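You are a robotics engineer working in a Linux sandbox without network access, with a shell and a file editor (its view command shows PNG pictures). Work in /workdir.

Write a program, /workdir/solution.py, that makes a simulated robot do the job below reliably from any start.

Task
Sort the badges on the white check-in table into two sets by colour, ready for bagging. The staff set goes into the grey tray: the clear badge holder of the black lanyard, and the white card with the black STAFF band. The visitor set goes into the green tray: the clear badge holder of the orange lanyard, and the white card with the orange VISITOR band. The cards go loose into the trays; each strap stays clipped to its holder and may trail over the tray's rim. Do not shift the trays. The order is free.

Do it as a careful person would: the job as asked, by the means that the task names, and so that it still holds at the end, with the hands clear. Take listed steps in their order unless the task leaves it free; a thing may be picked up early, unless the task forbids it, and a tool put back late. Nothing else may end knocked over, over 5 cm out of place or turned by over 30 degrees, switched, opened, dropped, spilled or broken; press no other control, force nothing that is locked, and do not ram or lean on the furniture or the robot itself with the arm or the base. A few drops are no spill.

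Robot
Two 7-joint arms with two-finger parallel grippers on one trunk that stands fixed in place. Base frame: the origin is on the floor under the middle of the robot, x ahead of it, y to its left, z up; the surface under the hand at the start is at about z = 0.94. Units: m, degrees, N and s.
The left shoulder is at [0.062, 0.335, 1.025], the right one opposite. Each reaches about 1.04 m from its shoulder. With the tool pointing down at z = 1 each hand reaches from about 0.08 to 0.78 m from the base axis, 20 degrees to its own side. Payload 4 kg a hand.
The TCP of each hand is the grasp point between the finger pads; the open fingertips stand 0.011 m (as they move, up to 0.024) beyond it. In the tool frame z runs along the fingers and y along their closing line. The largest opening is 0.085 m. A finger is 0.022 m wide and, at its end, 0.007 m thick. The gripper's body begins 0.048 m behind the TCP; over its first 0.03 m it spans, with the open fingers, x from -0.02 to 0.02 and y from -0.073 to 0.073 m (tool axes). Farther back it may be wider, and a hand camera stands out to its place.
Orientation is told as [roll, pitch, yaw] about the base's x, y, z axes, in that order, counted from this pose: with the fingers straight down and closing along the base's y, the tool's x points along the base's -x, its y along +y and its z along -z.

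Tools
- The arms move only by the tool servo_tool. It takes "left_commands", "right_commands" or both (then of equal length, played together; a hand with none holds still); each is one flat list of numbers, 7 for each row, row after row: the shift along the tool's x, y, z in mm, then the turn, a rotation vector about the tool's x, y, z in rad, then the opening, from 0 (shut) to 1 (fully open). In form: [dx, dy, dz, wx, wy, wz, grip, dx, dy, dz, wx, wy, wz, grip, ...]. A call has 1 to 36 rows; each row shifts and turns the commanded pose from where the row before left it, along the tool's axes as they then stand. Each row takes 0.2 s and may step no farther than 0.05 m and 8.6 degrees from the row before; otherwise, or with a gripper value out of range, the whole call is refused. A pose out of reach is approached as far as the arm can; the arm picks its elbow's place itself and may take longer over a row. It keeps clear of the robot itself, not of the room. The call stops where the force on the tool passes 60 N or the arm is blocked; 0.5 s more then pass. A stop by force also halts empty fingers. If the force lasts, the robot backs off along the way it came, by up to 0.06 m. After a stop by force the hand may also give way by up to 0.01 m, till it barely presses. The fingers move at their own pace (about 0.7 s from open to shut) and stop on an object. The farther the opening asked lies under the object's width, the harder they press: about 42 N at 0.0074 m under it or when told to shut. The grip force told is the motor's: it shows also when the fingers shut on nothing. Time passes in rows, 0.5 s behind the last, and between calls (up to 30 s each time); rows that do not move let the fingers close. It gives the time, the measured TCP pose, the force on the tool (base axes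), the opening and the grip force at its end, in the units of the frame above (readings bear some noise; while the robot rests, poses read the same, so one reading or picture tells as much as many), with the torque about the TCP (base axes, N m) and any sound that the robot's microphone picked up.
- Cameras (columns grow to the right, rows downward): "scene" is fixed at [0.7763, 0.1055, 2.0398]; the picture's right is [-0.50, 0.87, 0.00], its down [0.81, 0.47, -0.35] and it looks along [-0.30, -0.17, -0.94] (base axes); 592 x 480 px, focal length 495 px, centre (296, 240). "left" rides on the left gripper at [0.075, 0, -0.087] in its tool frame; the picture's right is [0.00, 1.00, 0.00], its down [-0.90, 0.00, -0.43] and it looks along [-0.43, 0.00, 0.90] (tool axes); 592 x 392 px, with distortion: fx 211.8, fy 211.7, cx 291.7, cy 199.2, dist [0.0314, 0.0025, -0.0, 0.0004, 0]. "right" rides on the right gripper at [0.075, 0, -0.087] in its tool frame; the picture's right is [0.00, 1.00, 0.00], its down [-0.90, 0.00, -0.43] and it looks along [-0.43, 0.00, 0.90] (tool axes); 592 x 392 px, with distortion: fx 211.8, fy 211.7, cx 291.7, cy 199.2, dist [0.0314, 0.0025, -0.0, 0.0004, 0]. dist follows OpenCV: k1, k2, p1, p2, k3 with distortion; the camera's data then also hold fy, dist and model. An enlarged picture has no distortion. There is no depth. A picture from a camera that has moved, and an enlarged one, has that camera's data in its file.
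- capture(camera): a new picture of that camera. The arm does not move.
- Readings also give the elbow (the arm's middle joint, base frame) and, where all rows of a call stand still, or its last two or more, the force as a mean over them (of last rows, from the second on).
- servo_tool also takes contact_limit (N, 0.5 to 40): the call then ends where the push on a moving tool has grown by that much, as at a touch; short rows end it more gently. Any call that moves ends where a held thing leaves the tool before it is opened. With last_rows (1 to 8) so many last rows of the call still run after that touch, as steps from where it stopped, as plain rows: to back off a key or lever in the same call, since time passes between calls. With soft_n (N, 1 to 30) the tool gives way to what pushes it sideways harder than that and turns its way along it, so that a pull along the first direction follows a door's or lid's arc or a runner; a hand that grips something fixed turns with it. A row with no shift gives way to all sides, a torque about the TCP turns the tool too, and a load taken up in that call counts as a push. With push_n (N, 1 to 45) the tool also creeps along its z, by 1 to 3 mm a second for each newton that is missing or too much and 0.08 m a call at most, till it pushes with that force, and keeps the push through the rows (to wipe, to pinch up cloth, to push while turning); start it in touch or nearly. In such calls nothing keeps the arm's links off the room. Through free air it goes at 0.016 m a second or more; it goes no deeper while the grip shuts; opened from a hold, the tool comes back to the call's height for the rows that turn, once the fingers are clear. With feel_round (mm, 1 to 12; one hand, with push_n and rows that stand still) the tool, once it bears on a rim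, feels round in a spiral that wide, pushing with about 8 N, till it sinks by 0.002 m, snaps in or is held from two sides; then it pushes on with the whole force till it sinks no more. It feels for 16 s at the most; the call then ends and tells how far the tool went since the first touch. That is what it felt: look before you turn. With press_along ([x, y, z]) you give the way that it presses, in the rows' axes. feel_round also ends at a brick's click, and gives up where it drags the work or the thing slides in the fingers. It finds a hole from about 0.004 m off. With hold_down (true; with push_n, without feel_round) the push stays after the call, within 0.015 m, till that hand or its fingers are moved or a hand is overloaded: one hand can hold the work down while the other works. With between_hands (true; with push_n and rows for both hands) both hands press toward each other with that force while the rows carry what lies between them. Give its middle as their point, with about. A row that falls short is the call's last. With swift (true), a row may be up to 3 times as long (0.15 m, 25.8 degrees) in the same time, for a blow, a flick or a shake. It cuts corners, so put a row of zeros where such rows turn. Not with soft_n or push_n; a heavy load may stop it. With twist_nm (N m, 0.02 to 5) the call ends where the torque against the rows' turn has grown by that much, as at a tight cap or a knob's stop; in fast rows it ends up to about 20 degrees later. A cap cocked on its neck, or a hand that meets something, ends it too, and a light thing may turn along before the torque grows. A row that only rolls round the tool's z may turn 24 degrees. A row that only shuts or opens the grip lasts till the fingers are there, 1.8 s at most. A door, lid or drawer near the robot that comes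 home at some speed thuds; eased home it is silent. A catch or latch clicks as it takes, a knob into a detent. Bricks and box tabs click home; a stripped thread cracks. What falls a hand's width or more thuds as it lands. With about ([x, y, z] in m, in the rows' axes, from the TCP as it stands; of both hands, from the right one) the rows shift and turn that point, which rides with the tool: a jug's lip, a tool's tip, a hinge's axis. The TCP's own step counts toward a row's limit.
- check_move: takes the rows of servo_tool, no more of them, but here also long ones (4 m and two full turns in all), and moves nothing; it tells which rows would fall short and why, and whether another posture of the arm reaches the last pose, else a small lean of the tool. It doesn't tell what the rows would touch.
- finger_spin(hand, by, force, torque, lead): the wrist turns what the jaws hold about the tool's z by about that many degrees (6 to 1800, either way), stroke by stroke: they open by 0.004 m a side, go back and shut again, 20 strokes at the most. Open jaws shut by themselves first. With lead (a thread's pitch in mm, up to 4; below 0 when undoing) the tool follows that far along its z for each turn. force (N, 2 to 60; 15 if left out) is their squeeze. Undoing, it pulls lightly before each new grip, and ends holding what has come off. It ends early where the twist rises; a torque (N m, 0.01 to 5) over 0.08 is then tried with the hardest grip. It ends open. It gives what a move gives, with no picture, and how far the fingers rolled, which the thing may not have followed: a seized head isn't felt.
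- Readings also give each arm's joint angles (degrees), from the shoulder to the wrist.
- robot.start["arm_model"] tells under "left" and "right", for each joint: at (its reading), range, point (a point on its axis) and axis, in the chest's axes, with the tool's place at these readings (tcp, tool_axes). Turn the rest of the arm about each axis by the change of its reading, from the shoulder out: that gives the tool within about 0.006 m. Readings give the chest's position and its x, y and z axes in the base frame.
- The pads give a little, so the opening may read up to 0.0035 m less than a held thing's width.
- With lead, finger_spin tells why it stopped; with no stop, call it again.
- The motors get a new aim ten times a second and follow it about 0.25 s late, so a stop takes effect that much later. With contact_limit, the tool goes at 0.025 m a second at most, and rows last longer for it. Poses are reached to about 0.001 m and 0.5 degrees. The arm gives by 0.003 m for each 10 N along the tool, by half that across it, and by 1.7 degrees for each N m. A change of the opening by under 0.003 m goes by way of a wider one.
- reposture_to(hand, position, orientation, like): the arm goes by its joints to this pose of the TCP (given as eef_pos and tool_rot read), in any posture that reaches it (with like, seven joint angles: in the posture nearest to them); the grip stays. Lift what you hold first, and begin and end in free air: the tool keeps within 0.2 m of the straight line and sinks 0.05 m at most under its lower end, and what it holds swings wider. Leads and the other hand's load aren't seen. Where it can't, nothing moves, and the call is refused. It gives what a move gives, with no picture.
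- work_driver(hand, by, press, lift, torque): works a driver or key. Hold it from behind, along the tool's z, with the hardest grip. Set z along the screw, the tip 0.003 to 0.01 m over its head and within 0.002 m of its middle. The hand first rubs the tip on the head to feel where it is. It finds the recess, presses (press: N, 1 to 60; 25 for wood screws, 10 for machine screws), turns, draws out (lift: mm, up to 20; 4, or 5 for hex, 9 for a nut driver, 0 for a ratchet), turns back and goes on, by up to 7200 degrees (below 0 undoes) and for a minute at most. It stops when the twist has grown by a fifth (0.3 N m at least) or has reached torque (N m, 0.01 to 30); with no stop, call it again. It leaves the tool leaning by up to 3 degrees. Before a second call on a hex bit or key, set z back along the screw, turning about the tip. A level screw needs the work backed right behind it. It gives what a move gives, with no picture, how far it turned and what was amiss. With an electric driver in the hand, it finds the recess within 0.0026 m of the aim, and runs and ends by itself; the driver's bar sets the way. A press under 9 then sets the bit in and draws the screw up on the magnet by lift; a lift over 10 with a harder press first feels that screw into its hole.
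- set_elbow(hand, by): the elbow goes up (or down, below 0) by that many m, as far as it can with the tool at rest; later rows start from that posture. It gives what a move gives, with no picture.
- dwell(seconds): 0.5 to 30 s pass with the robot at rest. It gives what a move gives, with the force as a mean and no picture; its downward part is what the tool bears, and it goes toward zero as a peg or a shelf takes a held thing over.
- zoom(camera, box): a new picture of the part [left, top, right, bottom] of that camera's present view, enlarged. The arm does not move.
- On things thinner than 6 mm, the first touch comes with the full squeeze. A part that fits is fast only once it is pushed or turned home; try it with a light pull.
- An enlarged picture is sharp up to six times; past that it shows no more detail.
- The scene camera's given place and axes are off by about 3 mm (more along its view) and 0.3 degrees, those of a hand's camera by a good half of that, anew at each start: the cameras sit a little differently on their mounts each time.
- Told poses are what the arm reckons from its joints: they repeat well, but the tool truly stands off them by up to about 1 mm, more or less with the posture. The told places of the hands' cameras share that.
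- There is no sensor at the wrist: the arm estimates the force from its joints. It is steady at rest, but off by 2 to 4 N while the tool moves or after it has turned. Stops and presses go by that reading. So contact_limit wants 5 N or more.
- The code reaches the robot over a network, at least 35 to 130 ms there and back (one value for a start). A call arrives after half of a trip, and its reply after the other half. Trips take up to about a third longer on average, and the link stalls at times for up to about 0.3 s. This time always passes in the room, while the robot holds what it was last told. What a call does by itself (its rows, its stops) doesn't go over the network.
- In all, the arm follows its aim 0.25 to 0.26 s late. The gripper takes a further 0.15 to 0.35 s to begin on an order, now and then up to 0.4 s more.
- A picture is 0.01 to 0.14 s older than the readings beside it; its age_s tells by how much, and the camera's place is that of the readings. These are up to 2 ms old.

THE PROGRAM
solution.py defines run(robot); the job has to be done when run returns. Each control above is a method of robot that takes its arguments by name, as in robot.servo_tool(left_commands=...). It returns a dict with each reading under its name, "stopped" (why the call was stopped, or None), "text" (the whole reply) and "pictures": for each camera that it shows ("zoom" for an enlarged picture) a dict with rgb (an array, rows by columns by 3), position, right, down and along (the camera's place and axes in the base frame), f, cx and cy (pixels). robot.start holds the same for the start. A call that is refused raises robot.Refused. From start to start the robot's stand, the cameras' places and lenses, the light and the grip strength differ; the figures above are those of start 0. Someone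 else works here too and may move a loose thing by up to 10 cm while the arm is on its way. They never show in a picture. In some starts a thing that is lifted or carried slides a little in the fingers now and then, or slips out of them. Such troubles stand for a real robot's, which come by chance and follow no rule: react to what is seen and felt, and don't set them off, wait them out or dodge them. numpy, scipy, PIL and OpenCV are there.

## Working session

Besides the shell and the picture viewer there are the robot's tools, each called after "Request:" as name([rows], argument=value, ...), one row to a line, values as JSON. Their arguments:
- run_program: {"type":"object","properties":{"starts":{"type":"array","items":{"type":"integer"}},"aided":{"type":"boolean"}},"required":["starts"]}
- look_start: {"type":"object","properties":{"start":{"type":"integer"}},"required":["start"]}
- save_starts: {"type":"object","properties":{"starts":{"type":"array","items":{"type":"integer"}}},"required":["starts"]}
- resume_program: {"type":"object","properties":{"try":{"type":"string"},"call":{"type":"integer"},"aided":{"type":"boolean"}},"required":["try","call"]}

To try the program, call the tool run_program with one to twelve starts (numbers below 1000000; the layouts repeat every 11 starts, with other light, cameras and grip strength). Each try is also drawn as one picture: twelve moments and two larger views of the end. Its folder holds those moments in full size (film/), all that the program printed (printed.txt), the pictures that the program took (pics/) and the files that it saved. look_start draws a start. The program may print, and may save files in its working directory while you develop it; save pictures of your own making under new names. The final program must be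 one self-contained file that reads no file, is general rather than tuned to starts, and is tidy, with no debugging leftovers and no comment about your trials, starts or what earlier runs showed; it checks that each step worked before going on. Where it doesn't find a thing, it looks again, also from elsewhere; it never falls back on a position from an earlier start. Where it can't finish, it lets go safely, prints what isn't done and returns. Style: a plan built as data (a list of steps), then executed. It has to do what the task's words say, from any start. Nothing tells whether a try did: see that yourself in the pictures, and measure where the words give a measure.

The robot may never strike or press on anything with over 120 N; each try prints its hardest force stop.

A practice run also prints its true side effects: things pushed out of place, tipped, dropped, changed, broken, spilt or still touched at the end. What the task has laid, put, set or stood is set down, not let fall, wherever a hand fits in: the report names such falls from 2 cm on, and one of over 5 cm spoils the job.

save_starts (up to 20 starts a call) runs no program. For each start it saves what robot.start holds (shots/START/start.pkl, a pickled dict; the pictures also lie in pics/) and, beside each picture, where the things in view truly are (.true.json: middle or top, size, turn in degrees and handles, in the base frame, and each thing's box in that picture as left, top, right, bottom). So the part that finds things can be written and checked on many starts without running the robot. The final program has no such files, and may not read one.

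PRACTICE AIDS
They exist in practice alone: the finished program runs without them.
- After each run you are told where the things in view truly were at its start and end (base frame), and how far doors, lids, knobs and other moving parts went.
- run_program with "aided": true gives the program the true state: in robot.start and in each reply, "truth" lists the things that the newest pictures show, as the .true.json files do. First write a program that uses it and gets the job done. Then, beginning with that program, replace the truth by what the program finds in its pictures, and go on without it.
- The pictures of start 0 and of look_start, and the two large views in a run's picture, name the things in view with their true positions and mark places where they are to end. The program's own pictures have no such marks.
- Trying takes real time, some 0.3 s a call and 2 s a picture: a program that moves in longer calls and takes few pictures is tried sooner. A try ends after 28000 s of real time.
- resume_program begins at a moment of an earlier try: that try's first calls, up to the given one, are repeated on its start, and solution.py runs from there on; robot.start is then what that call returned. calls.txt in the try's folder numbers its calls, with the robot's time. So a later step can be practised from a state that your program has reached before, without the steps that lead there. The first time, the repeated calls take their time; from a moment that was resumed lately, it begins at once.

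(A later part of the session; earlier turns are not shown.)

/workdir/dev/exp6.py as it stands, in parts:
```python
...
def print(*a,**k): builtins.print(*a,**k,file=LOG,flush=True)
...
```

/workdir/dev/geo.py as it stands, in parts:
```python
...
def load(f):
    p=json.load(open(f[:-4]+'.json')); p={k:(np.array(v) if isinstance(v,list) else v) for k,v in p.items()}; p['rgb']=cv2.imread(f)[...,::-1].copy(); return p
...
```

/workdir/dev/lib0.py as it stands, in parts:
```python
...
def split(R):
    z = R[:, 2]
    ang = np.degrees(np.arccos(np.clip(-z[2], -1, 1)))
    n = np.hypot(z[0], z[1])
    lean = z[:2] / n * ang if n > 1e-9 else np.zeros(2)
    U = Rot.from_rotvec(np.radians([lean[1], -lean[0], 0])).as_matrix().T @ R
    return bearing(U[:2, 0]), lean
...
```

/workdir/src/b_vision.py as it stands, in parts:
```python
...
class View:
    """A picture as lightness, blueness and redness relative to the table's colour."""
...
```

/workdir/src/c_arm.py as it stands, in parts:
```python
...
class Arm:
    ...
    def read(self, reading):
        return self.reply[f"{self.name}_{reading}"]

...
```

```bash
cd /workdir && cat src/d_job.py; cat dev/harness.py; cat dev/sum.py; cat dev/lg.sh
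```

```text
# ---------------------------------------------------------------- grips and ways

SURVEY_AREA = lattice(0.12, 1.06, -0.56, 0.56, 0.02)
LOOKOUTS = ((0.23, 10), (0.35, 25), (0.5, 25), (0.62, 35))
APPROACH_Z = TABLE_Z + 0.14
HOVER_Z = TABLE_Z + 0.07
CARRY_Z = TABLE_Z + 0.033
CROSSING_Z = {"card": RIM_Z + 0.015, "holder": RIM_Z + 0.04}
RUN_IN = 0.03
PITCHES = (25, 20, 30, 17, 35, 38)
OPENING = {"card": 0.066, "holder": FULL_OPENING}
HELD_WIDTH = {"card": 0.0526, "holder": 0.072}
TIP_FORCES = {"card": (3.6, 3.0, 4.2, 3.4), "holder": (13, 10)}
EDGE_FORCE = 10
TURNING_INSET = 0.066
Touch = namedtuple("Touch", "spread force ahead")
WIDE_TOUCH, NARROW_TOUCH = Touch(0.06, 16, 0), Touch(0.02, 8, 0.015)
EDGE_INSET, EDGE_BEHIND, EDGE_DEPTH = 0.015, 0.036, 0.006
EDGE_HOLD, TIP_HOLDS = (EDGE_BEHIND, EDGE_DEPTH), [(0, 0), (0.02, 0), (-0.02, 0)]
HOLDS = {"card": [EDGE_HOLD, *TIP_HOLDS], "holder": TIP_HOLDS}
SLOTS = {"lengthwise": {"card": (0.069, 0), "holder": (-0.031, 0)},
         "crosswise": {"card": (0.01, 0.038), "holder": (0.008, -0.034)}}


GripPlan = namedtuple("GripPlan", "rank strain grip frame way")


class Grip(namedtuple("Grip", "arm kind pitch behind depth")):
    """Fingers on a thing's long sides, their low corners so far behind its middle and so deep under it."""

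    def pose(self, frame, z):
        """The tool's pose with the thing at this frame and the low corners at height z."""
        reach, (cos, sin) = tip_reach(2 * HALF_SIZE[self.kind][1]), unit(self.pitch)
        xy = frame.to_base([FINGER_HALF * cos - reach * sin - self.behind, 0])
        return Pose([*xy, z + reach * cos + FINGER_HALF * sin], frame.yaw, self.pitch)

    @property
    def held_at(self):
        """The frame of the thing in the fingers, as the arm stands now."""
        here = Frame(self.arm.pose.position[:2], self.arm.pose.heading)
        return here.moved(-here.to_local(self.pose(here, TABLE_Z).position[:2])[0])

    def run_in(self, frame):
        """Where the way down to a place begins."""
        return self.pose(frame.moved(-RUN_IN), CROSSING_Z[self.kind])

    def set_down(self, frame, z):
        """Gives the gap that is left. A holder's hanging hook is first tipped over, or it would prop it up."""
        if self.kind == "card":
            return self.arm.lower(self.pose(frame, z))
        for ahead in (0.013, 0.025):
            tipping = [self.pose(frame.moved(-RUN_IN), z + 0.031), self.pose(frame.moved(ahead), z + 0.021)]
            if self.arm.play(self.arm.rows(tipping, 0.005), contact_limit=10):
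                return self.arm.pose.position[2] - self.pose(frame, z).position[2]
            gap = self.arm.lower(self.pose(frame, z))
            if gap < 0.007:
                break
        return gap


class Stroke(namedtuple("Stroke", "grip touch turn start goal")):
    """Fingertips press on a card and slide it; the hand's heading is so turned from the card's."""

    def pose(self, card, z):
        return self.grip.pose(card.moved(turn=self.turn).moved(self.touch.ahead), z)

    @property
    def way(self):
        """A wide turn is left until the goal, where there is room for it."""
        wide = abs(wrap(self.goal.yaw - self.start.yaw)) > 15
        return [self.pose(card, TABLE_Z) for card in [Frame(self.goal.xy, self.start.yaw)] * wide + [self.goal]]


def strokes_to(spot, grip, card, flip):
    """A card is turned well inside the table, and no fingertip ever presses it beyond the edge."""
    strokes, turned = [], spot.moved(TURNING_INSET, turn=flip)
    if spot.to_local(card.to_base(corners("card")))[:, 0].min() < 0.01:
        strokes.append(Stroke(grip, NARROW_TOUCH, spot.yaw - card.yaw, card, Frame(turned.xy, card.yaw)))
        card = strokes[-1].goal
    return strokes + [Stroke(grip, WIDE_TOUCH, 90, card, turned),
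                      Stroke(grip, NARROW_TOUCH, flip, turned, spot.moved(EDGE_INSET, turn=flip))]


class Berth:
    """A thing's place in a tray, entered from the side that faces the arm."""

    def __init__(self, tray, grip):
        outward = bearing(tray.xy - grip.arm.shoulder[:2])
        turn = min((0, 90, 180, 270), key=lambda turn: abs(wrap(tray.yaw + turn - outward)))
        crosswise = turn % 180 != 0
        self.grip, self.tray = grip, tray.moved(turn=turn)
        self.half = HALF_SIZE["tray"][::-1] if crosswise else HALF_SIZE["tray"]
        self.offset = SLOTS["crosswise" if crosswise else "lengthwise"][grip.kind]

    @property
    def slot(self):
        return self.tray.moved(*self.offset)

    @property
    def gate(self):
        """Where the thing is still just short of the near wall."""
        return self.tray.moved(-self.half[0] - HALF_SIZE[self.grip.kind][0] - 0.025, self.offset[1])

    def way_from(self, frame, trays):
        """The way to the gate; it keeps low while no tray is near."""
        grip, high, foot = self.grip, CROSSING_Z[self.grip.kind], self.gate.moved(-0.05)
        line = np.linspace(frame.xy, foot.xy, 30)
        if all(tray.outside("tray", line).min() > 0.095 for tray in trays):
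            return [grip.pose(frame, CARRY_Z), grip.pose(foot, CARRY_Z), grip.pose(self.gate, high)]
        return [grip.pose(frame, high), grip.pose(self.gate, high)]


# ---------------------------------------------------------------- what is where

class Table:
    """The places of the trays, the table's near edge and the items, as last seen."""

    def __init__(self, robot, arms):
        self.robot, self.arms = robot, arms
        self.scene, self.edge, self.trays, self.items = None, None, {}, {}
        self.delivered = set()

    def capture(self, camera, rows=None):
        picture = self.robot.capture(camera=camera)["pictures"][camera]
        return View({**picture, "rgb": picture["rgb"][:rows]})

    def things_in(self, camera, whole):
        """Searches a camera's view in enlarged, overlapping tiles."""
        size = np.array(whole.channels.shape[1::-1])
        tiles = np.clip(np.round(whole.pixels(SURVEY_AREA, TABLE_Z) / size * 4), 1, 3)
        wanted = whole.sample(SURVEY_AREA, TABLE_Z)[..., SEEN] > 0.99
        if self.edge:
            wanted &= self.edge.to_local(SURVEY_AREA)[..., 0] > -0.01
        things = []
        for tile in np.unique(tiles[wanted], axis=0):
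            box = [int(end) for end in (*size * (tile - 1) / 4, *size * (tile + 1) / 4)]
            view = View(self.robot.zoom(camera=camera, box=box)["pictures"]["zoom"], whole.table)
            view.expose_like(whole, SURVEY_AREA)
            for kind in SCORES:
                things += find_things(view, kind, SURVEY_AREA[wanted & (tiles == tile).all(-1)])
        return distinct(things)

    def identify(self, thing):
        """Goes by colour, except in a tray that has been served: its wall may hide a strap."""
        for item in self.delivered:
            if item.kind == thing.kind == "holder" and self.trays[item.tray].outside("tray", thing.frame.xy) < 0:
                return item
        colour = "orange" if thing.orangeness > 0 else "black"
        return next(item for item in ITEMS if (item.kind, item.colour) == (thing.kind, colour))

    def survey(self, item):
        """Looks with the scene camera, then with the hands until the item, the trays and the edge are found."""
        self.scene, self.items = self.capture("scene"), {}
        self.edge = find_edge(self.scene, Frame([0.3, 0], 0), 0.2, 0.4) or self.edge
        self.note_trays(self.scene)
        self.note_items("scene", self.scene)
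        for arm in self.arms:
            for x, pitch in LOOKOUTS:
                if item in self.items and self.edge and len(self.trays) == 2:
                    break
                arm.move(Pose([x, 0.2 * arm.side, TABLE_Z + 0.29], 0, pitch))
                view = self.capture(arm.name, rows=ROWS_ABOVE_FINGERS)
                self.edge = self.edge or find_edge(view, Frame([0.3, view.eye[1]], 0), 0.15, 0.25)
                self.note_trays(view)
                self.note_items(arm.name, view)
            arm.park()

    def note_trays(self, view):
        for colour in {item.tray for item in ITEMS}:
            tray = find_tray(view, colour)
            if tray:
                self.trays[colour] = tray

    def note_items(self, camera, view):
        for thing in self.things_in(camera, view):
            self.items.setdefault(self.identify(thing), thing.frame)

    def in_tray(self, item):
        return (item in self.items and item.tray in self.trays
                and self.trays[item.tray].outside("tray", self.items[item].to_base(corners(item.kind))).max() < 0.002)

    def clear_of_trays(self, pose, kind):
        """Whether the low part of the open hand keeps to one side of every tray's walls."""
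        hand = pose.hand_points(OPENING[kind])
        gaps = [tray.outside("tray", hand[hand[:, 2] < RIM_Z + 0.005, :2]) for tray in self.trays.values()]
        return all(gap.min() > 0.01 or gap.max() < -0.01 for gap in gaps)

    def has_room(self, grip, frame):
        """Whether the fingers land where this grip needs them and the hand stays off the trays."""
        tips = frame.to_base([[-grip.behind, side * OPENING[grip.kind] / 2] for side in (-1, 1)])
        inmost = self.edge.to_local(tips)[:, 0].max()
        return (inmost < -0.013 if grip.depth else inmost > 0.02) and self.clear_of_trays(grip.pose(frame, TABLE_Z), grip.kind)

    def slide_cost(self, item, spot):
        """Grows with the way of a card to a spot at the edge and with straps in it; infinite if it is barred."""
        card, turning = self.items[item], spot.moved(TURNING_INSET)
        places = [Frame(xy, card.yaw) for xy in np.linspace(card.xy, turning.xy, 12)[1:]]
        places += [turning.moved(turn=turn) for turn in (45, 90, 135)] + [turning, spot.moved(EDGE_INSET)]
        swept = np.vstack([place.to_base(1.1 * face("card")) for place in places])
        colour = self.scene.sample(swept, TABLE_Z)
        ahead = (card.outside("card", swept) > 0.006) & (self.edge.to_local(swept)[..., 0] > 0.01)
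        solids = [(other.kind, place) for other, place in self.items.items() if other != item]
        solids += [("tray", tray) for tray in self.trays.values()]
        if any((place.outside(kind, swept[ahead]) < 0.008).any() for kind, place in solids):
            return np.inf
        cluttered = ((colour[..., LIGHT] < -0.7) | is_orange(colour) | (colour[..., SEEN] < 0.99))[ahead]
        return np.linalg.norm(turning.xy - card.xy) / 0.2 + 2 * cluttered.any() + cluttered.sum() / 50


# ---------------------------------------------------------------- the steps

class Job:
    """The steps of the plan. Each one checks its outcome and raises Setback if that is amiss."""

    def __init__(self, robot):
        self.arms = [Arm(robot, "left"), Arm(robot, "right")]
        self.table = Table(robot, self.arms)
        self.grip, self.berth, self.refuge = None, None, None
        self.fresh, self.done, self.setbacks = False, set(), Counter()

    def prepare(self, _):
        for arm in self.arms:
            arm.measure_strength()
            arm.park()

    def locate(self, item):
        if not self.fresh or item not in self.table.items:
            self.park()
            self.table.survey(item)
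        self.fresh = self.table.in_tray(item) or (item in self.done and item not in self.table.items)
        if self.fresh:
            self.done.add(item)
            return
        self.done.discard(item)
        if item not in self.table.items or item.tray not in self.table.trays or not self.table.edge:
            raise Setback("it, its tray or the table's edge is nowhere to be seen")

    def slide_to_edge(self, item):
        """Turns a card square to the edge and draws it out over it; without a way there it stays where it is."""
        card = self.table.items[item]
        if self.setbacks[item] >= MOST_SETBACKS - 1 or any(self.plans_for(item, card, [EDGE_HOLD])):
            return
        spot, grip, card, flip = next(self.slides_for(item), [None] * 4)
        if not spot:
            return
        grip.arm.opening = OPENING["card"]
        grip.arm.move(grip.pose(spot, APPROACH_Z), grip.pose(spot.moved(-0.02), HOVER_Z + 0.02))
        spot = find_edge(self.table.capture(grip.arm.name, ROWS_ABOVE_FINGERS), spot, 0.025, 0.1)
        if not spot or abs(wrap(spot.yaw - self.table.edge.yaw)) > 4:
            raise Setback("the hand's camera does not show the table's edge")
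        self.table.edge = spot
        for stroke in strokes_to(spot, grip, card, flip):
            self.slide(stroke)
            self.table.items[item] = stroke.goal

    def pick_up(self, item):
        plan = next(self.plans_for(item, self.table.items[item], HOLDS[item.kind]), None)
        if not plan:
            raise Setback("no hand has the room and the reach to take it to its tray")
        if plan.grip.arm.parked:
            self.park()
            plan.grip.arm.move(plan.grip.pose(plan.frame, APPROACH_Z))
        self.table.items[item] = self.take(plan.grip, plan.frame)

    def carry(self, item):
        """Brings the item over its place; just before the tray, the hand's camera checks how that stands."""
        grip, trays, before = self.grip, self.table.trays, None
        for _ in range(3):
            self.table.note_trays(self.table.capture("scene"))
            tray = trays[item.tray]
            self.berth = berth = Berth(tray, grip)
            self.convey(*berth.way_from(grip.held_at, trays.values()))
            seen = find_walls(self.table.capture(grip.arm.name), berth.tray, berth.half)
            if seen or (before and np.linalg.norm(tray.xy - before.xy) < 0.006):
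                berth.tray = seen or berth.tray
                trays[item.tray] = Frame(berth.tray.xy, tray.yaw)
                self.convey(grip.run_in(berth.slot))
                return
            before = tray
        raise Setback("its tray is not where it was seen")

    def lay_down(self, item):
        if self.grip.set_down(self.berth.slot, FLOOR_Z) > 0.02:
            raise Setback("the hand was stopped above the tray's floor")
        self.release()
        self.table.delivered.add(item)

    def confirm(self, item):
        grip, slot = self.berth.grip, self.berth.slot
        grip.arm.move(grip.run_in(slot), step=0.02)
        frame = find_near(self.table.capture(grip.arm.name), item.kind, slot)
        self.table.items = {item: frame} if frame else {}
        if not self.table.in_tray(item):
            raise Setback("it does not show where it was laid")
        self.done.add(item)

    def withdraw(self, _=None):
        """Sets down whatever is still held and takes the hands clear."""
        self.fresh = False
        if self.grip:
            grip, arm = self.grip, self.grip.arm
            if self.refuge and arm.holds(grip.kind):
                above = grip.run_in(self.refuge)
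                arm.play(arm.rows([arm.pose.at_height(above.position[2]), above], 0.02))
            if arm.holds(grip.kind):
                grip.set_down(self.refuge or grip.held_at, TABLE_Z)
            self.release()
        self.park()

    # choosing how to go about it

    def ranked_plans(self, item, frame, holds):
        """The grips that have room at an item and the reach to its tray, best first."""
        plans, trays = [], self.table.trays
        arms = sorted(self.arms, key=lambda arm: np.linalg.norm(arm.shoulder[:2] - trays[item.tray].xy))
        for arm, turn, pitch, (behind, depth) in product(arms, (0, 180), PITCHES, holds):
            grip, end = Grip(arm, item.kind, pitch, behind, depth), frame.moved(turn=turn)
            if self.table.has_room(grip, end):
                berth = Berth(trays[item.tray], grip)
                way = [grip.pose(end, HOVER_Z), grip.pose(end, TABLE_Z - 0.01),
                       *berth.way_from(end, trays.values()), grip.run_in(berth.slot)]
                strain, hook_ahead = arm.strain(way), item.kind == "holder" and turn != 0
                if strain < 1:
                    rank = (-depth, hook_ahead, abs(behind), arms.index(arm), strain + PITCHES.index(pitch) / 20)
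                    plans.append(GripPlan(rank, strain, grip, end, way))
        return sorted(plans, key=lambda plan: plan.rank)

    def plans_for(self, item, frame, holds):
        return (plan for plan in self.ranked_plans(item, frame, holds) if plan.grip.arm.can_follow(plan.way))

    def slides_for(self, item):
        """Ways to slide a card to a spot at the edge from which it can be taken to its tray, best first."""
        table, card, spots = self.table, self.table.items[item], []
        for shift in np.arange(-0.3, 0.31, 0.025):
            spot = table.edge.moved(v=table.edge.to_local(card.xy)[1] + shift)
            cost = table.slide_cost(item, spot)
            if cost < np.inf:
                plans = self.ranked_plans(item, spot.moved(EDGE_INSET - 0.005), [EDGE_HOLD])
                spots += [(cost + plan.strain, spot, plan) for plan in plans[:1]]
        for _, spot, plan in sorted(spots, key=lambda entry: entry[0]):
            if not plan.grip.arm.can_follow(plan.way):
                continue
            slides = []
            for arm, pitch, turn, flip in product(self.arms, (0, 15, 30), (0, 180), (0, 180)):
                slide = spot, Grip(arm, "card", pitch, 0 if pitch else FINGER_HALF, 0), card.moved(turn=turn), flip
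                strokes = strokes_to(*slide)
                way = [pose for stroke in strokes for pose in (stroke.pose(stroke.start, HOVER_Z), *stroke.way)]
                if table.clear_of_trays(strokes[0].pose(strokes[0].start, TABLE_Z), "card"):
                    winding = np.abs(np.diff([0, *map(arm.twist, way)])).sum() / 360
                    slides.append((arm.strain(way) + (arm is not plan.grip.arm) + pitch / 100 + winding, way, slide))
            for _, way, slide in sorted(slides, key=lambda entry: entry[0]):
                if slide[1].arm.can_follow(way):
                    yield slide

    # parts that several steps share

    def park(self):
        for arm in self.arms:
            arm.park()

    def aim(self, grip, pose_at, frame):
        """Looks at a thing from above, if need be again from higher up; gives its exact frame."""
        arm, hover = grip.arm, pose_at(frame, HOVER_Z)
        arm.opening = OPENING[grip.kind]
        for pose in (hover, arm.within_reach(Pose(hover.position + [0, 0, 0.04], hover.heading + 20, hover.pitch))):
            arm.move(pose)
            seen = find_near(self.table.capture(arm.name), grip.kind, frame)
            if seen:
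                return seen
        raise Setback("it is no longer where it was seen")

    def descend(self, grip, pose):
        """Lowers the fingers on to the table at a pose, or for a deep grip past its edge."""
        arm, z = grip.arm, pose.position[2]
        in_the_open = all(tray.outside("tray", pose.position[:2]) > 0.1 for tray in self.table.trays.values())
        arm.move(*(pose.at_height(z + rise) for rise in ((0.03, 0.01) if in_the_open else (0.07,))), step=0.015)
        gap = arm.lower(pose.at_height(z - grip.depth), past=0.001 if grip.depth else 0.012)
        if gap > (0.003 if grip.depth else 0.008):
            raise Setback("the fingers met something on their way down")

    def slide(self, stroke):
        arm, card = stroke.grip.arm, self.aim(stroke.grip, stroke.pose, stroke.start)
        arm.opening = stroke.touch.spread
        self.descend(stroke.grip, stroke.pose(card, TABLE_Z))
        stopped = arm.wipe(stroke._replace(start=card).way, stroke.touch.force)
        arm.lift(0.025)
        if stopped:
            raise Setback(stopped)

    def take(self, grip, frame):
        """Aims with the hand's camera, grips and lifts a little; gives the place that it lifted from."""
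        arm, kind = grip.arm, grip.kind
        for force in (EDGE_FORCE,) if grip.depth else TIP_FORCES[kind]:
            frame = self.aim(grip, grip.pose, frame)
            self.descend(grip, grip.pose(frame, TABLE_Z))
            self.grip, self.refuge = grip, frame
            arm.squeeze(HELD_WIDTH[kind], force, push=None if grip.depth else 7)
            if not arm.play(arm.rows([grip.pose(frame, TABLE_Z + 0.012)], 0.002)) and arm.holds(kind):
                return frame
            self.release()
        raise Setback("the fingers got no hold of it")

    def convey(self, *way, step=0.025):
        self.grip.arm.move(*way, step=step)
        if not self.grip.arm.holds(self.grip.kind):
            raise Setback("it slipped from the fingers")

    def release(self):
        arm, kind, self.grip = self.grip.arm, self.grip.kind, None
        arm.set_jaws(OPENING[kind] - 0.002)
        arm.lift(0.02)


# ---------------------------------------------------------------- the plan

MOST_SETBACKS = 7
Step = namedtuple("Step", "action item")
ROUTINES = {
    "card": (Job.locate, Job.slide_to_edge, Job.pick_up, Job.carry, Job.lay_down, Job.confirm),
    "holder": (Job.locate, Job.pick_up, Job.carry, Job.lay_down, Job.confirm),
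}


def steps_for(item):
    return [Step(action, item) for action in ROUTINES[item.kind]]


def build_plan():
    """The cards go first, before any strap trails across them. The second round checks and mends."""
    sorting = [step for item in ITEMS for step in steps_for(item)]
    return [Step(Job.prepare, None), *sorting, *sorting, Step(Job.withdraw, None)]


def run(robot):
    job, plan = Job(robot), build_plan()
    while plan:
        action, item = plan.pop(0)
        if job.setbacks[item] >= MOST_SETBACKS or (item in job.done and action is not Job.locate):
            continue
        try:
            action(job, item)
        except (Setback, robot.Refused) as setback:
            print(f"{item.name if item else 'arms'}, {action.__name__}: {setback}")
            job.withdraw()
            if item:
                job.setbacks[item] += 1
                plan = steps_for(item) + list(dropwhile(lambda step: step.item == item, plan))
    for item in ITEMS:
        if item not in job.done:
            print(f"Not done: the {item.name} is not in the {item.tray} tray.")


_run = run
def run(robot):
    import time, sys
    log = open('log.txt', 'w')
    def say(*a): print(*a, file=log, flush=True)
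    def show(v):
        if isinstance(v, Frame): return f"F({v.xy[0]:.4f},{v.xy[1]:.4f},{v.yaw:.1f})"
        if isinstance(v, Thing): return f"{v.kind}{show(v.frame)} s{v.score:.2f} k{v.scale:.2f} o{v.orangeness:.2f}"
        if isinstance(v, list): return ' | '.join(map(show, v))
        return str(v)
    def spy(f):
        def g(*a, **k):
            r = f(*a, **k); say('     ', f.__name__, [show(x) for x in a if isinstance(x, (Frame, str))], '->', show(r)); return r
        return g
    for n in ('find_near', 'find_tray', 'find_edge', 'find_walls'): globals()[n] = spy(globals()[n])
    Table.things_in = spy(Table.things_in)
    class Proxy:
        n = 0
        def __getattr__(s, name):
            f = getattr(robot, name)
            if name in ('start', 'Refused'): return f
            def call(**k):
                r = f(**k); s.n += 1
                fr, names = sys._getframe(1), []
                while fr and fr.f_code.co_name != 'run': names.append(fr.f_code.co_name); fr = fr.f_back
                tag = f"{s.n} " + '>'.join(n for n in names[::-1] if n != 'play')
                h = k.get('hand') or ('left' if 'left_commands' in k else 'right')
                if name in ('servo_tool', 'reposture_to'):
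                    say(tag, h[0], f"t{r['time']} p{r[h+'_eef_pos']} r{r[h+'_tool_rot']} F{r[h+'_contact_force']} w{r[h+'_width']} g{r[h+'_gripper_force']} q{np.round(r[h+'_joint angles']).astype(int).tolist()}", (r['stopped'] or '')[:110])
                elif name == 'check_move': say(tag, h[0], str(r.get(h + ' hand would fall short', 'ok'))[:200])
                elif name == 'capture': say(tag, k['camera'], [(t['name'][:6], t['centre'], t['yaw'], t['tilt']) for t in r.get('truth', []) if any(w in t['name'] for w in ('card', 'holder', 'tray'))] or '')
                return r
            return call
    _run(Proxy()); say('cpu', time.process_time())
import sys, re, glob
for d in sorted(glob.glob(f'/workdir/runs/{sys.argv[1]}_*'), key=lambda d: int(d.split('start')[-1])):
    L = open(d + '/log.txt').read().splitlines()
    walls = [l.split('-> ')[1] for l in L if 'find_walls' in l]
    miss = sum('find_near' in l and l.endswith('None') for l in L)
    edge_miss = sum('find_edge' in l and l.endswith('None') for l in L)
    lost = [l.split()[0] + ':' + l.split()[1] for l in L if 'left the tool' in l and 'glide' not in l]
    sweeps = sum('survey>move' in l for l in L)
    tips = sum(bool(re.search(r'>set_down [lr] ', l)) for l in L)
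    j4 = min(int(m.group(1).split(',')[3]) for l in L for m in [re.search(r' q\[([^\]]*)\]', l)] if m)
    print(d.split('_')[-1], ' '.join(walls), '| miss', miss, 'edge_miss', edge_miss, 'sweeps', sweeps, 'tips', tips, 'j4', j4, lost, L[-1][:9])
#!/bin/sh
sed 's/stopped in row \([0-9]*\) ([a-z]* hand): the force on the tool changed.*/TOUCH\1/; s/stopped in row \([0-9]*\) ([a-z]* hand): the held thing left.*/LOST\1/; s/, / /g; s/set_jaws//; s/slide_to_edge/edge/' | cut -c1-${1:-190}
```

```bash
cd /workdir && python3 dev/sum.py 022; for s in 28 30 33 35; do echo == $s; grep -n -B6 'find_walls' runs/022_start$s/log.txt | grep -E 'find_walls|find_edge|carry>capture (left|right)' | sed "s/('STAFF[^)]*),//; s/('VISIT[^)]*),//" | cut -c1-330; done
```

```text
start28 F(0.7739,-0.1723,-1.6) F(0.6783,0.1706,0.4) F(0.7711,-0.1691,-0.1) F(0.6770,0.1722,1.0) | miss 0 edge_miss 0 sweeps 0 tips 2 j4 44 [] cpu 57.03
start30 F(0.8706,-0.1194,0.1) F(0.7867,0.2089,-6.5) F(0.8706,-0.1181,-0.0) F(0.7891,0.2200,-0.3) | miss 0 edge_miss 0 sweeps 0 tips 2 j4 38 [] cpu 53.60
start33 F(0.7675,-0.1684,-0.0) F(0.6797,0.1692,0.4) F(0.7797,-0.1698,-0.2) F(0.6797,0.1688,0.4) | miss 0 edge_miss 0 sweeps 0 tips 2 j4 44 [] cpu 53.80
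start35 F(0.8710,-0.1200,0.4) F(0.7789,0.2245,2.3) F(0.8716,-0.1196,0.3) F(0.7817,0.2204,0.3) | miss 0 edge_miss 0 sweeps 0 tips 2 j4 38 [] cpu 53.89
== 28
49-48 carry>capture right [('long b', [0.476, -0.29, 0.942], -81.0, 0), ('packed', [0.77, -0.17, 0.965], 0.0, 0), ('orange', [0.235, -0.03, 0.942], -180.0, 0), ('return', [0.68, 0.17, 0.965], -90.0, 0), ('access', [0.597, -0.119, 1.012], -2.0, 4), ('access', [0.29, 0.22, 0.94], -90.0, 0)]
50-      find_edge ['F(0.6858,-0.2891,-91.6)'] -> F(0.6855,-0.3005,-91.5)
51-      find_edge ['F(0.6929,-0.0292,88.4)'] -> F(0.6926,-0.0394,89.6)
52-      find_edge ['F(0.6616,-0.2604,178.4)'] -> F(0.6714,-0.2607,-179.9)
53-      find_edge ['F(0.6671,-0.0565,178.4)'] -> F(0.6682,-0.0565,165.3)
54:      find_walls ['F(0.7643,-0.1612,-1.6)'] -> F(0.7739,-0.1723,-1.6)
105-97 carry>capture left [('long b', [0.476, -0.29, 0.942], -81.0, 0), ('packed', [0.77, -0.17, 0.965], 0.0, 0), ('orange', [0.235, -0.03, 0.942], -180.0, 0), ('return', [0.68, 0.17, 0.965], -90.0, 0), ('access', [0.783, -0.135, 0.943], -2.0, 0), ('access', [0.475, 0.176, 1.009], -178.0, 1)]
106-      find_edge ['F(0.5663,0.0780,-88.5)'] -> F(0.5664,0.0715,-90.3)
107-      find_edge ['F(0.5611,0.2779,91.5)'] -> F(0.5614,0.2677,91.6)
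108-      find_edge ['F(0.5406,0.1053,-178.5)'] -> F(0.5485,0.1055,178.4)
109-      find_edge ['F(0.5369,0.2493,-178.5)'] -> F(0.5476,0.2496,179.1)
110:      find_walls ['F(0.6687,0.1807,1.5)'] -> F(0.6783,0.1706,0.4)
139-127 carry>capture right [('long b', [0.587, -0.191, 1.032], -1.0, 0), ('packed', [0.77, -0.17, 0.965], 0.0, 0), ('orange', [0.235, -0.03, 0.942], -180.0, 0), ('return', [0.68, 0.17, 0.965], -90.0, 0), ('access', [0.783, -0.135, 0.943], -2.0, 0), ('access', [0.749, 0.173, 0.944], -179.0, 0)]
140-      find_edge ['F(0.6852,-0.2894,-91.4)'] -> F(0.6849,-0.2992,-91.7)
141-      find_edge ['F(0.6914,-0.0295,88.6)'] -> F(0.6912,-0.0382,89.9)
142-      find_edge ['F(0.6608,-0.2608,178.6)'] -> F(0.6711,-0.2610,-179.7)
143-      find_edge ['F(0.6657,-0.0569,178.6)'] -> F(0.6714,-0.0570,-179.6)
144:      find_walls ['F(0.7633,-0.1612,-1.4)'] -> F(0.7711,-0.1691,-0.1)
174-158 carry>capture left [('long b', [0.78, -0.203, 0.945], 0.0, 0), ('packed', [0.768, -0.17, 0.965], 0.0, 0), ('orange', [0.465, 0.176, 1.03], 2.0, 0), ('return', [0.68, 0.17, 0.965], -90.0, 0), ('access', [0.781, -0.132, 0.943], -3.0, 0), ('access', [0.749, 0.173, 0.944], -179.0, 0)]
175-      find_edge ['F(0.5661,0.0772,-88.6)'] -> F(0.5662,0.0721,-90.0)
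176-      find_edge ['F(0.5611,0.2772,91.4)'] -> F(0.5613,0.2682,91.5)
177-      find_edge ['F(0.5404,0.1046,-178.6)'] -> F(0.5481,0.1048,-179.6)
178-      find_edge ['F(0.5368,0.2486,-178.6)'] -> F(0.5455,0.2488,176.9)
179:      find_walls ['F(0.6686,0.1798,1.4)'] -> F(0.6770,0.1722,1.0)
== 30
49-47 carry>capture right [('long b', [0.575, -0.24, 0.942], -81.0, 0), ('packed', [0.87, -0.12, 0.965], 0.0, 0), ('orange', [0.335, 0.02, 0.942], -180.0, 0), ('return', [0.78, 0.22, 0.965], -90.0, 0), ('access', [0.703, -0.083, 1.009], -1.0, 3), ('access', [0.39, 0.27, 0.94], -90.0, 0)]
50-      find_edge ['F(0.7934,-0.2522,-90.5)'] -> F(0.7935,-0.2502,-90.4)
51-      find_edge ['F(0.7959,0.0078,89.5)'] -> F(0.7959,0.0111,90.1)
52-      find_edge ['F(0.7687,-0.2240,179.5)'] -> F(0.7708,-0.2240,179.9)
53-      find_edge ['F(0.7706,-0.0200,179.5)'] -> F(0.7703,-0.0200,178.3)
54:      find_walls ['F(0.8697,-0.1229,-0.5)'] -> F(0.8706,-0.1194,0.1)
105-95 carry>capture left [('long b', [0.575, -0.24, 0.942], -81.0, 0), ('packed', [0.87, -0.12, 0.965], 0.0, 0), ('orange', [0.335, 0.02, 0.942], -180.0, 0), ('return', [0.78, 0.22, 0.965], -90.0, 0), ('access', [0.881, -0.082, 0.943], 0.0, 0), ('access', [0.587, 0.213, 1.012], 180.0, 0)]
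106-      find_edge ['F(0.6789,0.1169,-88.6)'] -> F(0.6788,0.1201,-91.6)
107-      find_edge ['F(0.6740,0.3169,91.4)'] -> F(0.6739,0.3213,89.7)
108-      find_edge ['F(0.6532,0.1443,-178.6)'] -> F(0.6479,0.1442,-179.7)
109-      find_edge ['F(0.6497,0.2883,-178.6)'] -> F(0.6650,0.2887,177.1)
110:      find_walls ['F(0.7814,0.2194,1.4)'] -> F(0.7867,0.2089,-6.5)
139-124 carry>capture right [('long b', [0.695, -0.155, 1.03], 0.0, 4), ('packed', [0.87, -0.12, 0.965], 0.0, 0), ('orange', [0.335, 0.02, 0.942], -180.0, 0), ('return', [0.781, 0.219, 0.965], -90.0, 0), ('access', [0.881, -0.082, 0.943], 0.0, 0), ('access', [0.858, 0.2, 0.944], 172.0, 0)]
140-      find_edge ['F(0.7940,-0.2522,-90.3)'] -> F(0.7940,-0.2490,-89.8)
141-      find_edge ['F(0.7952,0.0078,89.7)'] -> F(0.7953,0.0129,89.7)
142-      find_edge ['F(0.7692,-0.2241,179.7)'] -> F(0.7705,-0.2241,-179.9)
143-      find_edge ['F(0.7701,-0.0201,179.7)'] -> F(0.7706,-0.0201,179.7)
144:      find_walls ['F(0.8696,-0.1225,-0.3)'] -> F(0.8706,-0.1181,-0.0)
174-154 carry>capture left [('long b', [0.882, -0.152, 0.945], 0.0, 0), ('packed', [0.868, -0.12, 0.965], 0.0, 0), ('orange', [0.58, 0.217, 1.032], 2.0, 0), ('return', [0.781, 0.219, 0.965], -90.0, 0), ('access', [0.879, -0.072, 0.943], -3.0, 0), ('access', [0.858, 0.2, 0.944], 172.0, 0)]
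175-      find_edge ['F(0.6764,0.1158,-90.3)'] -> F(0.6764,0.1203,-90.0)
176-      find_edge ['F(0.6775,0.3158,89.7)'] -> F(0.6775,0.3209,90.0)
177-      find_edge ['F(0.6515,0.1439,179.7)'] -> F(0.6587,0.1439,179.8)
178-      find_edge ['F(0.6523,0.2879,179.7)'] -> F(0.6506,0.2879,-165.6)
179:      find_walls ['F(0.7819,0.2152,-0.3)'] -> F(0.7891,0.2200,-0.3)
== 33
49-47 carry>capture right [('long b', [0.476, -0.29, 0.942], -81.0, 0), ('packed', [0.77, -0.17, 0.965], 0.0, 0), ('orange', [0.235, -0.03, 0.942], -180.0, 0), ('return', [0.68, 0.17, 0.965], -90.0, 0), ('access', [0.615, -0.13, 1.011], -1.0, 0), ('access', [0.29, 0.22, 0.94], -90.0, 0)]
50-      find_edge ['F(0.7051,-0.2981,-90.0)'] -> F(0.7051,-0.2946,-90.0)
51-      find_edge ['F(0.7050,-0.0381,90.0)'] -> F(0.7050,-0.0422,89.8)
52-      find_edge ['F(0.6801,-0.2701,-180.0)'] -> F(0.6674,-0.2701,179.7)
53-      find_edge ['F(0.6800,-0.0661,-180.0)'] -> F(0.6675,-0.0661,178.8)
54:      find_walls ['F(0.7801,-0.1680,0.0)'] -> F(0.7675,-0.1684,-0.0)
105-95 carry>capture left [('long b', [0.476, -0.29, 0.942], -81.0, 0), ('packed', [0.77, -0.17, 0.965], 0.0, 0), ('orange', [0.235, -0.03, 0.942], -180.0, 0), ('return', [0.68, 0.17, 0.965], -90.0, 0), ('access', [0.779, -0.131, 0.943], -1.0, 0), ('access', [0.492, 0.17, 1.013], -179.0, 0)]
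106-      find_edge ['F(0.5839,0.0702,-89.6)'] -> F(0.5839,0.0671,-90.4)
107-      find_edge ['F(0.5826,0.2702,90.4)'] -> F(0.5826,0.2702,90.3)
108-      find_edge ['F(0.5587,0.0981,-179.6)'] -> F(0.5502,0.0980,180.0)
109-      find_edge ['F(0.5578,0.2421,-179.6)'] -> F(0.5565,0.2421,-156.5)
110:      find_walls ['F(0.6882,0.1709,0.4)'] -> F(0.6797,0.1692,0.4)
139-124 carry>capture right [('long b', [0.607, -0.204, 1.031], 1.0, 4), ('packed', [0.77, -0.17, 0.965], 0.0, 0), ('orange', [0.235, -0.03, 0.942], -180.0, 0), ('return', [0.68, 0.17, 0.965], -90.0, 0), ('access', [0.779, -0.131, 0.943], -1.0, 0), ('access', [0.751, 0.171, 0.944], -178.0, 0)]
140-      find_edge ['F(0.7055,-0.2984,-89.7)'] -> F(0.7055,-0.2971,-90.7)
141-      find_edge ['F(0.7039,-0.0384,90.3)'] -> F(0.7040,-0.0421,89.2)
142-      find_edge ['F(0.6803,-0.2705,-179.7)'] -> F(0.6793,-0.2705,-179.7)
143-      find_edge ['F(0.6791,-0.0665,-179.7)'] -> F(0.6799,-0.0665,-178.7)
144:      find_walls ['F(0.7797,-0.1679,0.3)'] -> F(0.7797,-0.1698,-0.2)
174-154 carry>capture left [('long b', [0.79, -0.204, 0.945], 0.0, 0), ('packed', [0.77, -0.17, 0.965], 0.0, 0), ('orange', [0.483, 0.17, 1.032], -2.0, 0), ('return', [0.68, 0.17, 0.965], -90.0, 0), ('access', [0.779, -0.131, 0.943], -1.0, 0), ('access', [0.751, 0.171, 0.944], -178.0, 0)]
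175-      find_edge ['F(0.5841,0.0699,-89.6)'] -> F(0.5841,0.0673,-90.1)
176-      find_edge ['F(0.5826,0.2699,90.4)'] -> F(0.5826,0.2689,90.1)
177-      find_edge ['F(0.5589,0.0978,-179.6)'] -> F(0.5488,0.0977,-172.9)
178-      find_edge ['F(0.5578,0.2418,-179.6)'] -> F(0.5492,0.2417,-178.9)
179:      find_walls ['F(0.6884,0.1707,0.4)'] -> F(0.6797,0.1688,0.4)
== 35
49-48 carry>capture right [('long b', [0.576, -0.24, 0.942], -81.0, 0), ('packed', [0.87, -0.12, 0.965], 0.0, 0), ('orange', [0.335, 0.02, 0.942], -180.0, 0), ('return', [0.78, 0.22, 0.965], -90.0, 0), ('access', [0.703, -0.084, 1.009], -1.0, 0), ('access', [0.39, 0.27, 0.94], -90.0, 0)]
50-      find_edge ['F(0.7931,-0.2511,-91.0)'] -> F(0.7931,-0.2499,-89.9)
51-      find_edge ['F(0.7977,0.0089,89.0)'] -> F(0.7977,0.0088,89.7)
52-      find_edge ['F(0.7686,-0.2226,179.0)'] -> F(0.7718,-0.2227,-179.8)
53-      find_edge ['F(0.7722,-0.0186,179.0)'] -> F(0.7701,-0.0186,178.1)
54:      find_walls ['F(0.8704,-0.1224,-1.0)'] -> F(0.8710,-0.1200,0.4)
105-97 carry>capture left [('long b', [0.576, -0.24, 0.942], -81.0, 0), ('packed', [0.87, -0.12, 0.965], 0.0, 0), ('orange', [0.335, 0.02, 0.942], -180.0, 0), ('return', [0.78, 0.22, 0.965], -90.0, 0), ('access', [0.881, -0.082, 0.943], 0.0, 0), ('access', [0.581, 0.218, 1.009], -180.0, 0)]
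106-      find_edge ['F(0.6753,0.1189,-89.1)'] -> F(0.6752,0.1203,-91.7)
107-      find_edge ['F(0.6722,0.3189,90.9)'] -> F(0.6722,0.3203,90.4)
108-      find_edge ['F(0.6498,0.1465,-179.1)'] -> F(0.6520,0.1465,180.0)
109-      find_edge ['F(0.6476,0.2905,-179.1)'] -> F(0.6461,0.2905,-179.3)
110:      find_walls ['F(0.7787,0.2205,0.9)'] -> F(0.7789,0.2245,2.3)
139-127 carry>capture right [('long b', [0.69, -0.156, 1.032], -2.0, 3), ('packed', [0.87, -0.12, 0.965], 0.0, 0), ('orange', [0.335, 0.02, 0.942], -180.0, 0), ('return', [0.78, 0.22, 0.965], -90.0, 0), ('access', [0.881, -0.082, 0.943], 0.0, 0), ('access', [0.847, 0.227, 0.944], -178.0, 0)]
140-      find_edge ['F(0.7923,-0.2515,-90.1)'] -> F(0.7923,-0.2492,-89.7)
141-      find_edge ['F(0.7927,0.0085,89.9)'] -> F(0.7927,0.0094,90.0)
142-      find_edge ['F(0.7673,-0.2235,179.9)'] -> F(0.7721,-0.2235,175.5)
143-      find_edge ['F(0.7677,-0.0195,179.9)'] -> F(0.7712,-0.0195,179.9)
144:      find_walls ['F(0.8675,-0.1217,-0.1)'] -> F(0.8716,-0.1196,0.3)
174-158 carry>capture left [('long b', [0.88, -0.153, 0.945], -1.0, 0), ('packed', [0.87, -0.12, 0.965], 0.0, 0), ('orange', [0.572, 0.22, 1.03], 2.0, 0), ('return', [0.78, 0.22, 0.965], -90.0, 0), ('access', [0.88, -0.08, 0.943], 0.0, 0), ('access', [0.847, 0.227, 0.944], -178.0, 0)]
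175-      find_edge ['F(0.6735,0.1190,-90.4)'] -> F(0.6735,0.1200,-90.1)
176-      find_edge ['F(0.6748,0.3190,89.6)'] -> F(0.6748,0.3196,90.6)
177-      find_edge ['F(0.6487,0.1472,179.6)'] -> F(0.6522,0.1471,-179.7)
178-      find_edge ['F(0.6496,0.2911,179.6)'] -> F(0.6512,0.2911,-179.7)
179:      find_walls ['F(0.7791,0.2183,-0.4)'] -> F(0.7817,0.2204,0.3)
```

```bash
cd /workdir && ls runs/022_start30/pics | grep png | tr '\n' ' '; echo; ls runs/022_start33/pics | grep png | tr '\n' ' '; cat dev/sheet.py dev/geo.py; grep -n capture runs/022_start30/calls.txt | cut -c1-80 | head -50
```

```text
000_left.png 000_right.png 000_scene.png 013_scene.png 014_zoom.png 015_zoom.png 016_zoom.png 017_zoom.png 018_zoom.png 020_zoom.png 021_zoom.png 022_zoom.png 027_right.png 030_right.png 041_right.png 050_right.png 058_scene.png 060_right.png 070_right.png 074_scene.png 075_zoom.png 076_zoom.png 077_zoom.png 078_zoom.png 079_zoom.png 080_zoom.png 082_zoom.png 083_zoom.png 088_left.png 090_left.png 100_left.png 109_left.png 116_scene.png 118_left.png 126_left.png 130_scene.png 131_zoom.png 132_zoom.png 133_zoom.png 134_zoom.png 135_zoom.png 136_zoom.png 137_zoom.png 138_zoom.png 143_right.png 149_scene.png 151_right.png 160_right.png 163_scene.png 164_zoom.png 165_zoom.png 166_zoom.png 167_zoom.png 168_zoom.png 169_zoom.png 170_zoom.png 171_zoom.png 176_left.png 181_scene.png 183_left.png 192_left.png 195_scene.png 196_zoom.png 197_zoom.png 198_zoom.png 199_zoom.png 200_zoom.png 201_zoom.png 202_zoom.png 203_zoom.png 
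000_left.png 000_right.png 000_scene.png 013_scene.png 014_zoom.png 015_zoom.png 016_zoom.png 017_zoom.png 018_zoom.png 020_zoom.png 021_zoom.png 022_zoom.png 027_right.png 029_right.png 040_right.png 049_right.png 057_scene.png 059_right.png 069_right.png 073_scene.png 074_zoom.png 075_zoom.png 076_zoom.png 077_zoom.png 078_zoom.png 079_zoom.png 081_zoom.png 082_zoom.png 087_left.png 089_left.png 099_left.png 108_left.png 115_scene.png 117_left.png 125_left.png 129_scene.png 130_zoom.png 131_zoom.png 132_zoom.png 133_zoom.png 134_zoom.png 135_zoom.png 136_zoom.png 137_zoom.png 142_right.png 148_scene.png 150_right.png 159_right.png 162_scene.png 163_zoom.png 164_zoom.png 165_zoom.png 166_zoom.png 167_zoom.png 168_zoom.png 169_zoom.png 170_zoom.png 175_left.png 180_scene.png 182_left.png 191_left.png 194_scene.png 195_zoom.png 196_zoom.png 197_zoom.png 198_zoom.png 199_zoom.png 200_zoom.png 201_zoom.png 202_zoom.png import sys,cv2,numpy as np,os
def sheet(files,out,cols=3,scale=1.0):
    ims=[]
    for f in files:
        im=cv2.imread(f); im=cv2.resize(im,None,fx=scale,fy=scale,interpolation=cv2.INTER_AREA)
        cv2.putText(im,os.path.basename(f)[:-4],(5,16),0,0.5,(0,255,255),1); ims.append(im)
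    H=max(i.shape[0] for i in ims);W=max(i.shape[1] for i in ims)
    rows=(len(ims)+cols-1)//cols
    S=np.zeros((rows*H,cols*W,3),np.uint8)
    for k,i in enumerate(ims): S[k//cols*H:k//cols*H+i.shape[0],k%cols*W:k%cols*W+i.shape[1]]=i
    cv2.imwrite(out,S)
if __name__=='__main__':
    sheet(sys.argv[3:],'/workdir/viz/s.png',int(sys.argv[1]),float(sys.argv[2]))
import numpy as np, cv2, pickle, json
def project(pic, P):
    P=np.asarray(P,float); d=P-np.array(pic['position'])
    z=d@np.array(pic['along']); x=d@np.array(pic['right'])/z; y=d@np.array(pic['down'])/z
    if pic.get('dist') is not None:
        k1,k2,p1,p2,k3=pic['dist']; r=x*x+y*y; g=1+r*(k1+r*(k2+r*k3))
        x,y=x*g+2*p1*x*y+p2*(r+2*x*x), y*g+p1*(r+2*y*y)+2*p2*x*y
    return np.stack([pic['cx']+pic['f']*x,pic['cy']+pic.get('fy',pic['f'])*y],-1)
def top(pic,x0,x1,y0,y1,res,z=0.94):
    X,Y=np.meshgrid(np.arange(x0,x1,res),np.arange(y0,y1,res),indexing='ij')
    uv=project(pic,np.stack([X,Y,np.full_like(X,z)],-1)).astype(np.float32)
    return cv2.remap(pic['rgb'],uv[...,0],uv[...,1],cv2.INTER_LINEAR)
def load(f):
    p=json.load(open(f[:-4]+'.json')); p={k:(np.array(v) if isinstance(v,list) else v) for k,v in p.items()}; p['rgb']=cv2.imread(f)[...,::-1].copy(); return p
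import glob
def dataset(pat='runs/00[79]*/data.pkl'):
    for f in sorted(glob.glob('/workdir/'+pat)):
        for i,d in enumerate(pickle.load(open(f,'rb'))):
            d['id']=f.split('/')[-2]+f':{i}'; yield d
def pic_of(d):
    p=dict(d['pic']); p['rgb']=cv2.imdecode(p['png'],1); return p
def patch(pic,c,yaw,a,b,res):
    U,V=np.meshgrid(np.arange(-a,a,res),np.arange(-b,b,res)); t=np.radians(yaw)
    P=np.stack([c[0]+U*np.cos(t)+V*np.sin(t),c[1]+U*np.sin(t)-V*np.cos(t),np.full_like(U,c[2])],-1)
    uv=project(pic,P).astype(np.float32); return cv2.remap(pic['rgb'],uv[...,0],uv[...,1],cv2.INTER_LINEAR)
9:9 30.6 s capture
21:21 45.9 s capture
23:23 47.1 s capture
31:31 64.2 s capture
39:39 75.2 s capture
45:45 85.5 s capture
47:47 90.6 s capture
54:54 103.2 s capture
57:57 108.6 s capture
69:69 122.5 s capture
71:71 124.3 s capture
79:79 143.8 s capture
87:87 154.2 s capture
93:93 163.3 s capture
95:95 166.9 s capture
102:102 179.3 s capture
105:105 184.1 s capture
117:117 201.5 s capture
122:122 210.7 s capture
124:124 214.8 s capture
132:132 229.8 s capture
135:135 234.7 s capture
147:147 253.6 s capture
152:152 262.9 s capture
154:154 269.8 s capture
162:162 285.3 s capture
165:165 290.6 s capture
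```

```bash
cd /workdir && python3 dev/sheet.py 2 1.3 runs/022_start30/pics/{060_right,118_left,183_left}.png runs/022_start33/pics/150_right.png
```

```text
(no output)
```

View /workdir/viz/s.png

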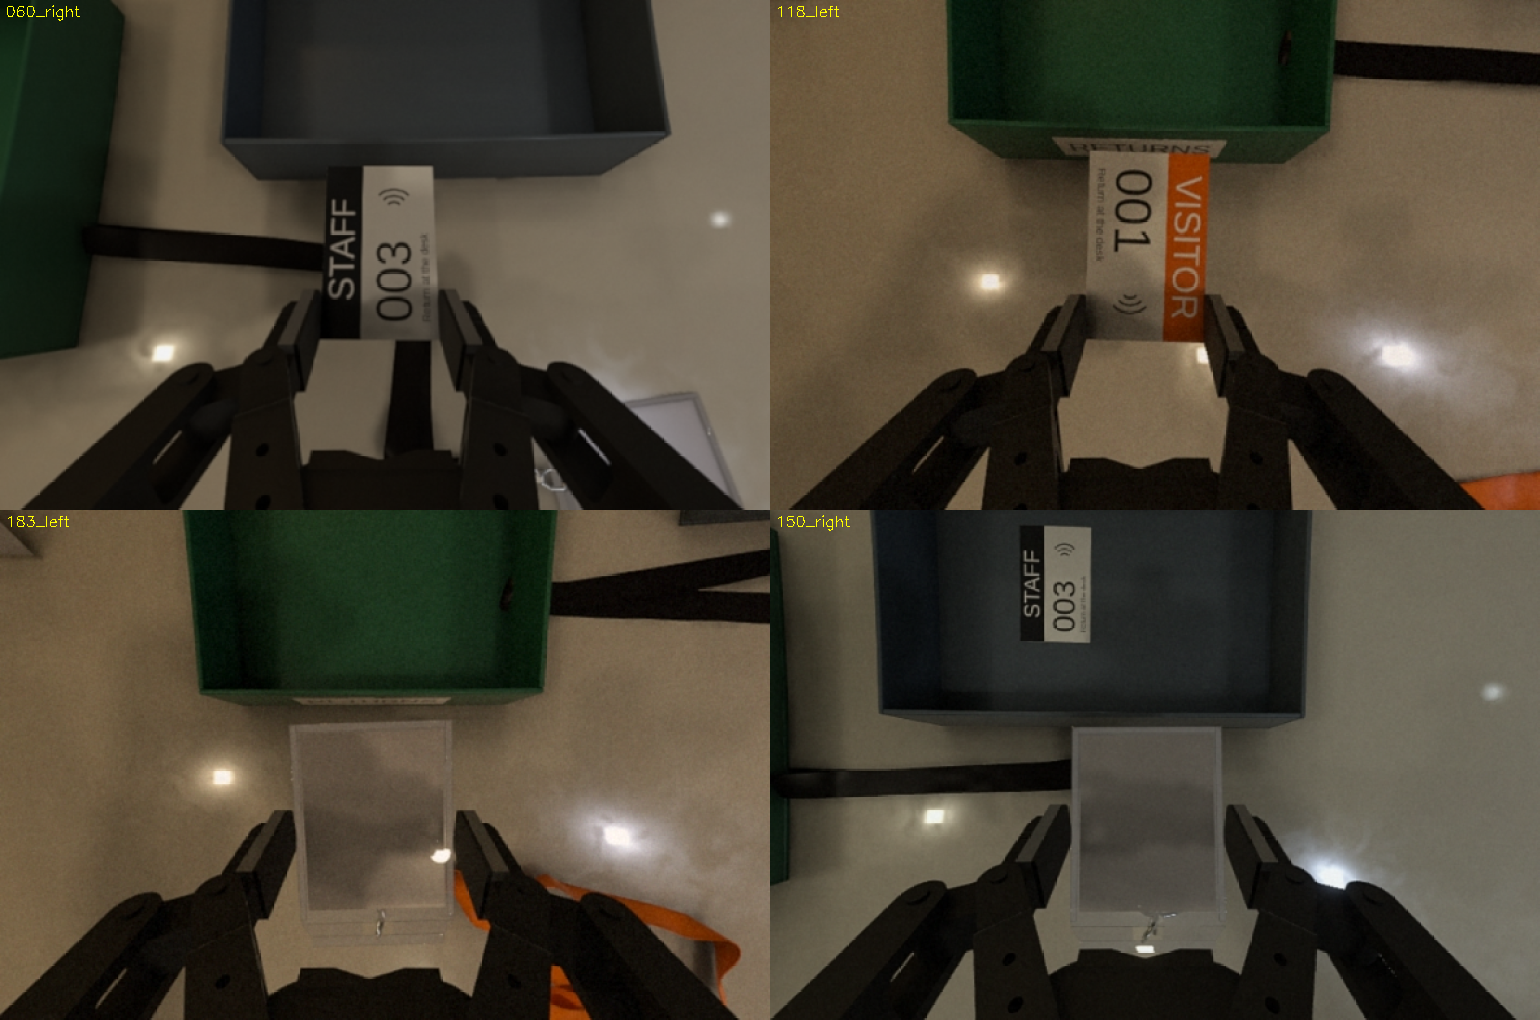

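```bash
cd /workdir && cat > dev/gates.py <<'EOF'
import sys, re, glob, numpy as np, cv2
sys.path.insert(0,'/workdir')
from dev.geo import load
def gates():
    for d in sorted(glob.glob('/workdir/runs/0[12]*_start*')):
        try: L=open(d+'/log.txt').read().splitlines()
        except: continue
        caps=[(i,l) for i,l in enumerate(L) if re.match(r'\d+ \S*capture (left|right)',l)]
        pics=[f for f in sorted(glob.glob(d+'/pics/*_left.png')+glob.glob(d+'/pics/*_right.png')) if '/000_' not in f]
        if len(caps)!=len(pics): continue
        for (i,l),f in zip(caps,pics):
            if 'carry>capture' not in l: continue
            colour='green' if 'left' in l.split()[2] else 'grey'
            g=[m for m in L[:i] if 'find_tray' in m and colour in m and not m.endswith('None')][-1]
            guess=[float(x) for x in re.search(r'-> F\((.*)\)',g).group(1).split(',')]
            base=np.array([0.68,0.17] if colour=='green' else [0.77,-0.17])
            truth=min((base+o for o in ([0,0],[0,-0.05],[0.1,0.05])),key=lambda t:np.linalg.norm(t-guess[:2]))
            yield f,colour,guess,truth
if __name__=='__main__':
    import solution as S
    tiles=[]
    G=list(gates()); print(len(G))
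    for f,colour,guess,truth in G[-48:]:
        v=S.View(load(f)); c=v.channels[:215]
        t=-c[...,2] if colour=='green' else c[...,1]-c[...,2]/2
        t=cv2.GaussianBlur(t,(0,0),1)
        im=np.clip((t+0.1)/0.6*255,0,255).astype(np.uint8)
        tiles.append(cv2.resize(im,None,fx=.5,fy=.5,interpolation=cv2.INTER_AREA))
    cv2.imwrite('viz/s.png',np.vstack([np.hstack(tiles[i:i+6]) for i in range(0,48,6)]))
EOF
python3 dev/gates.py
```

```text
100
```

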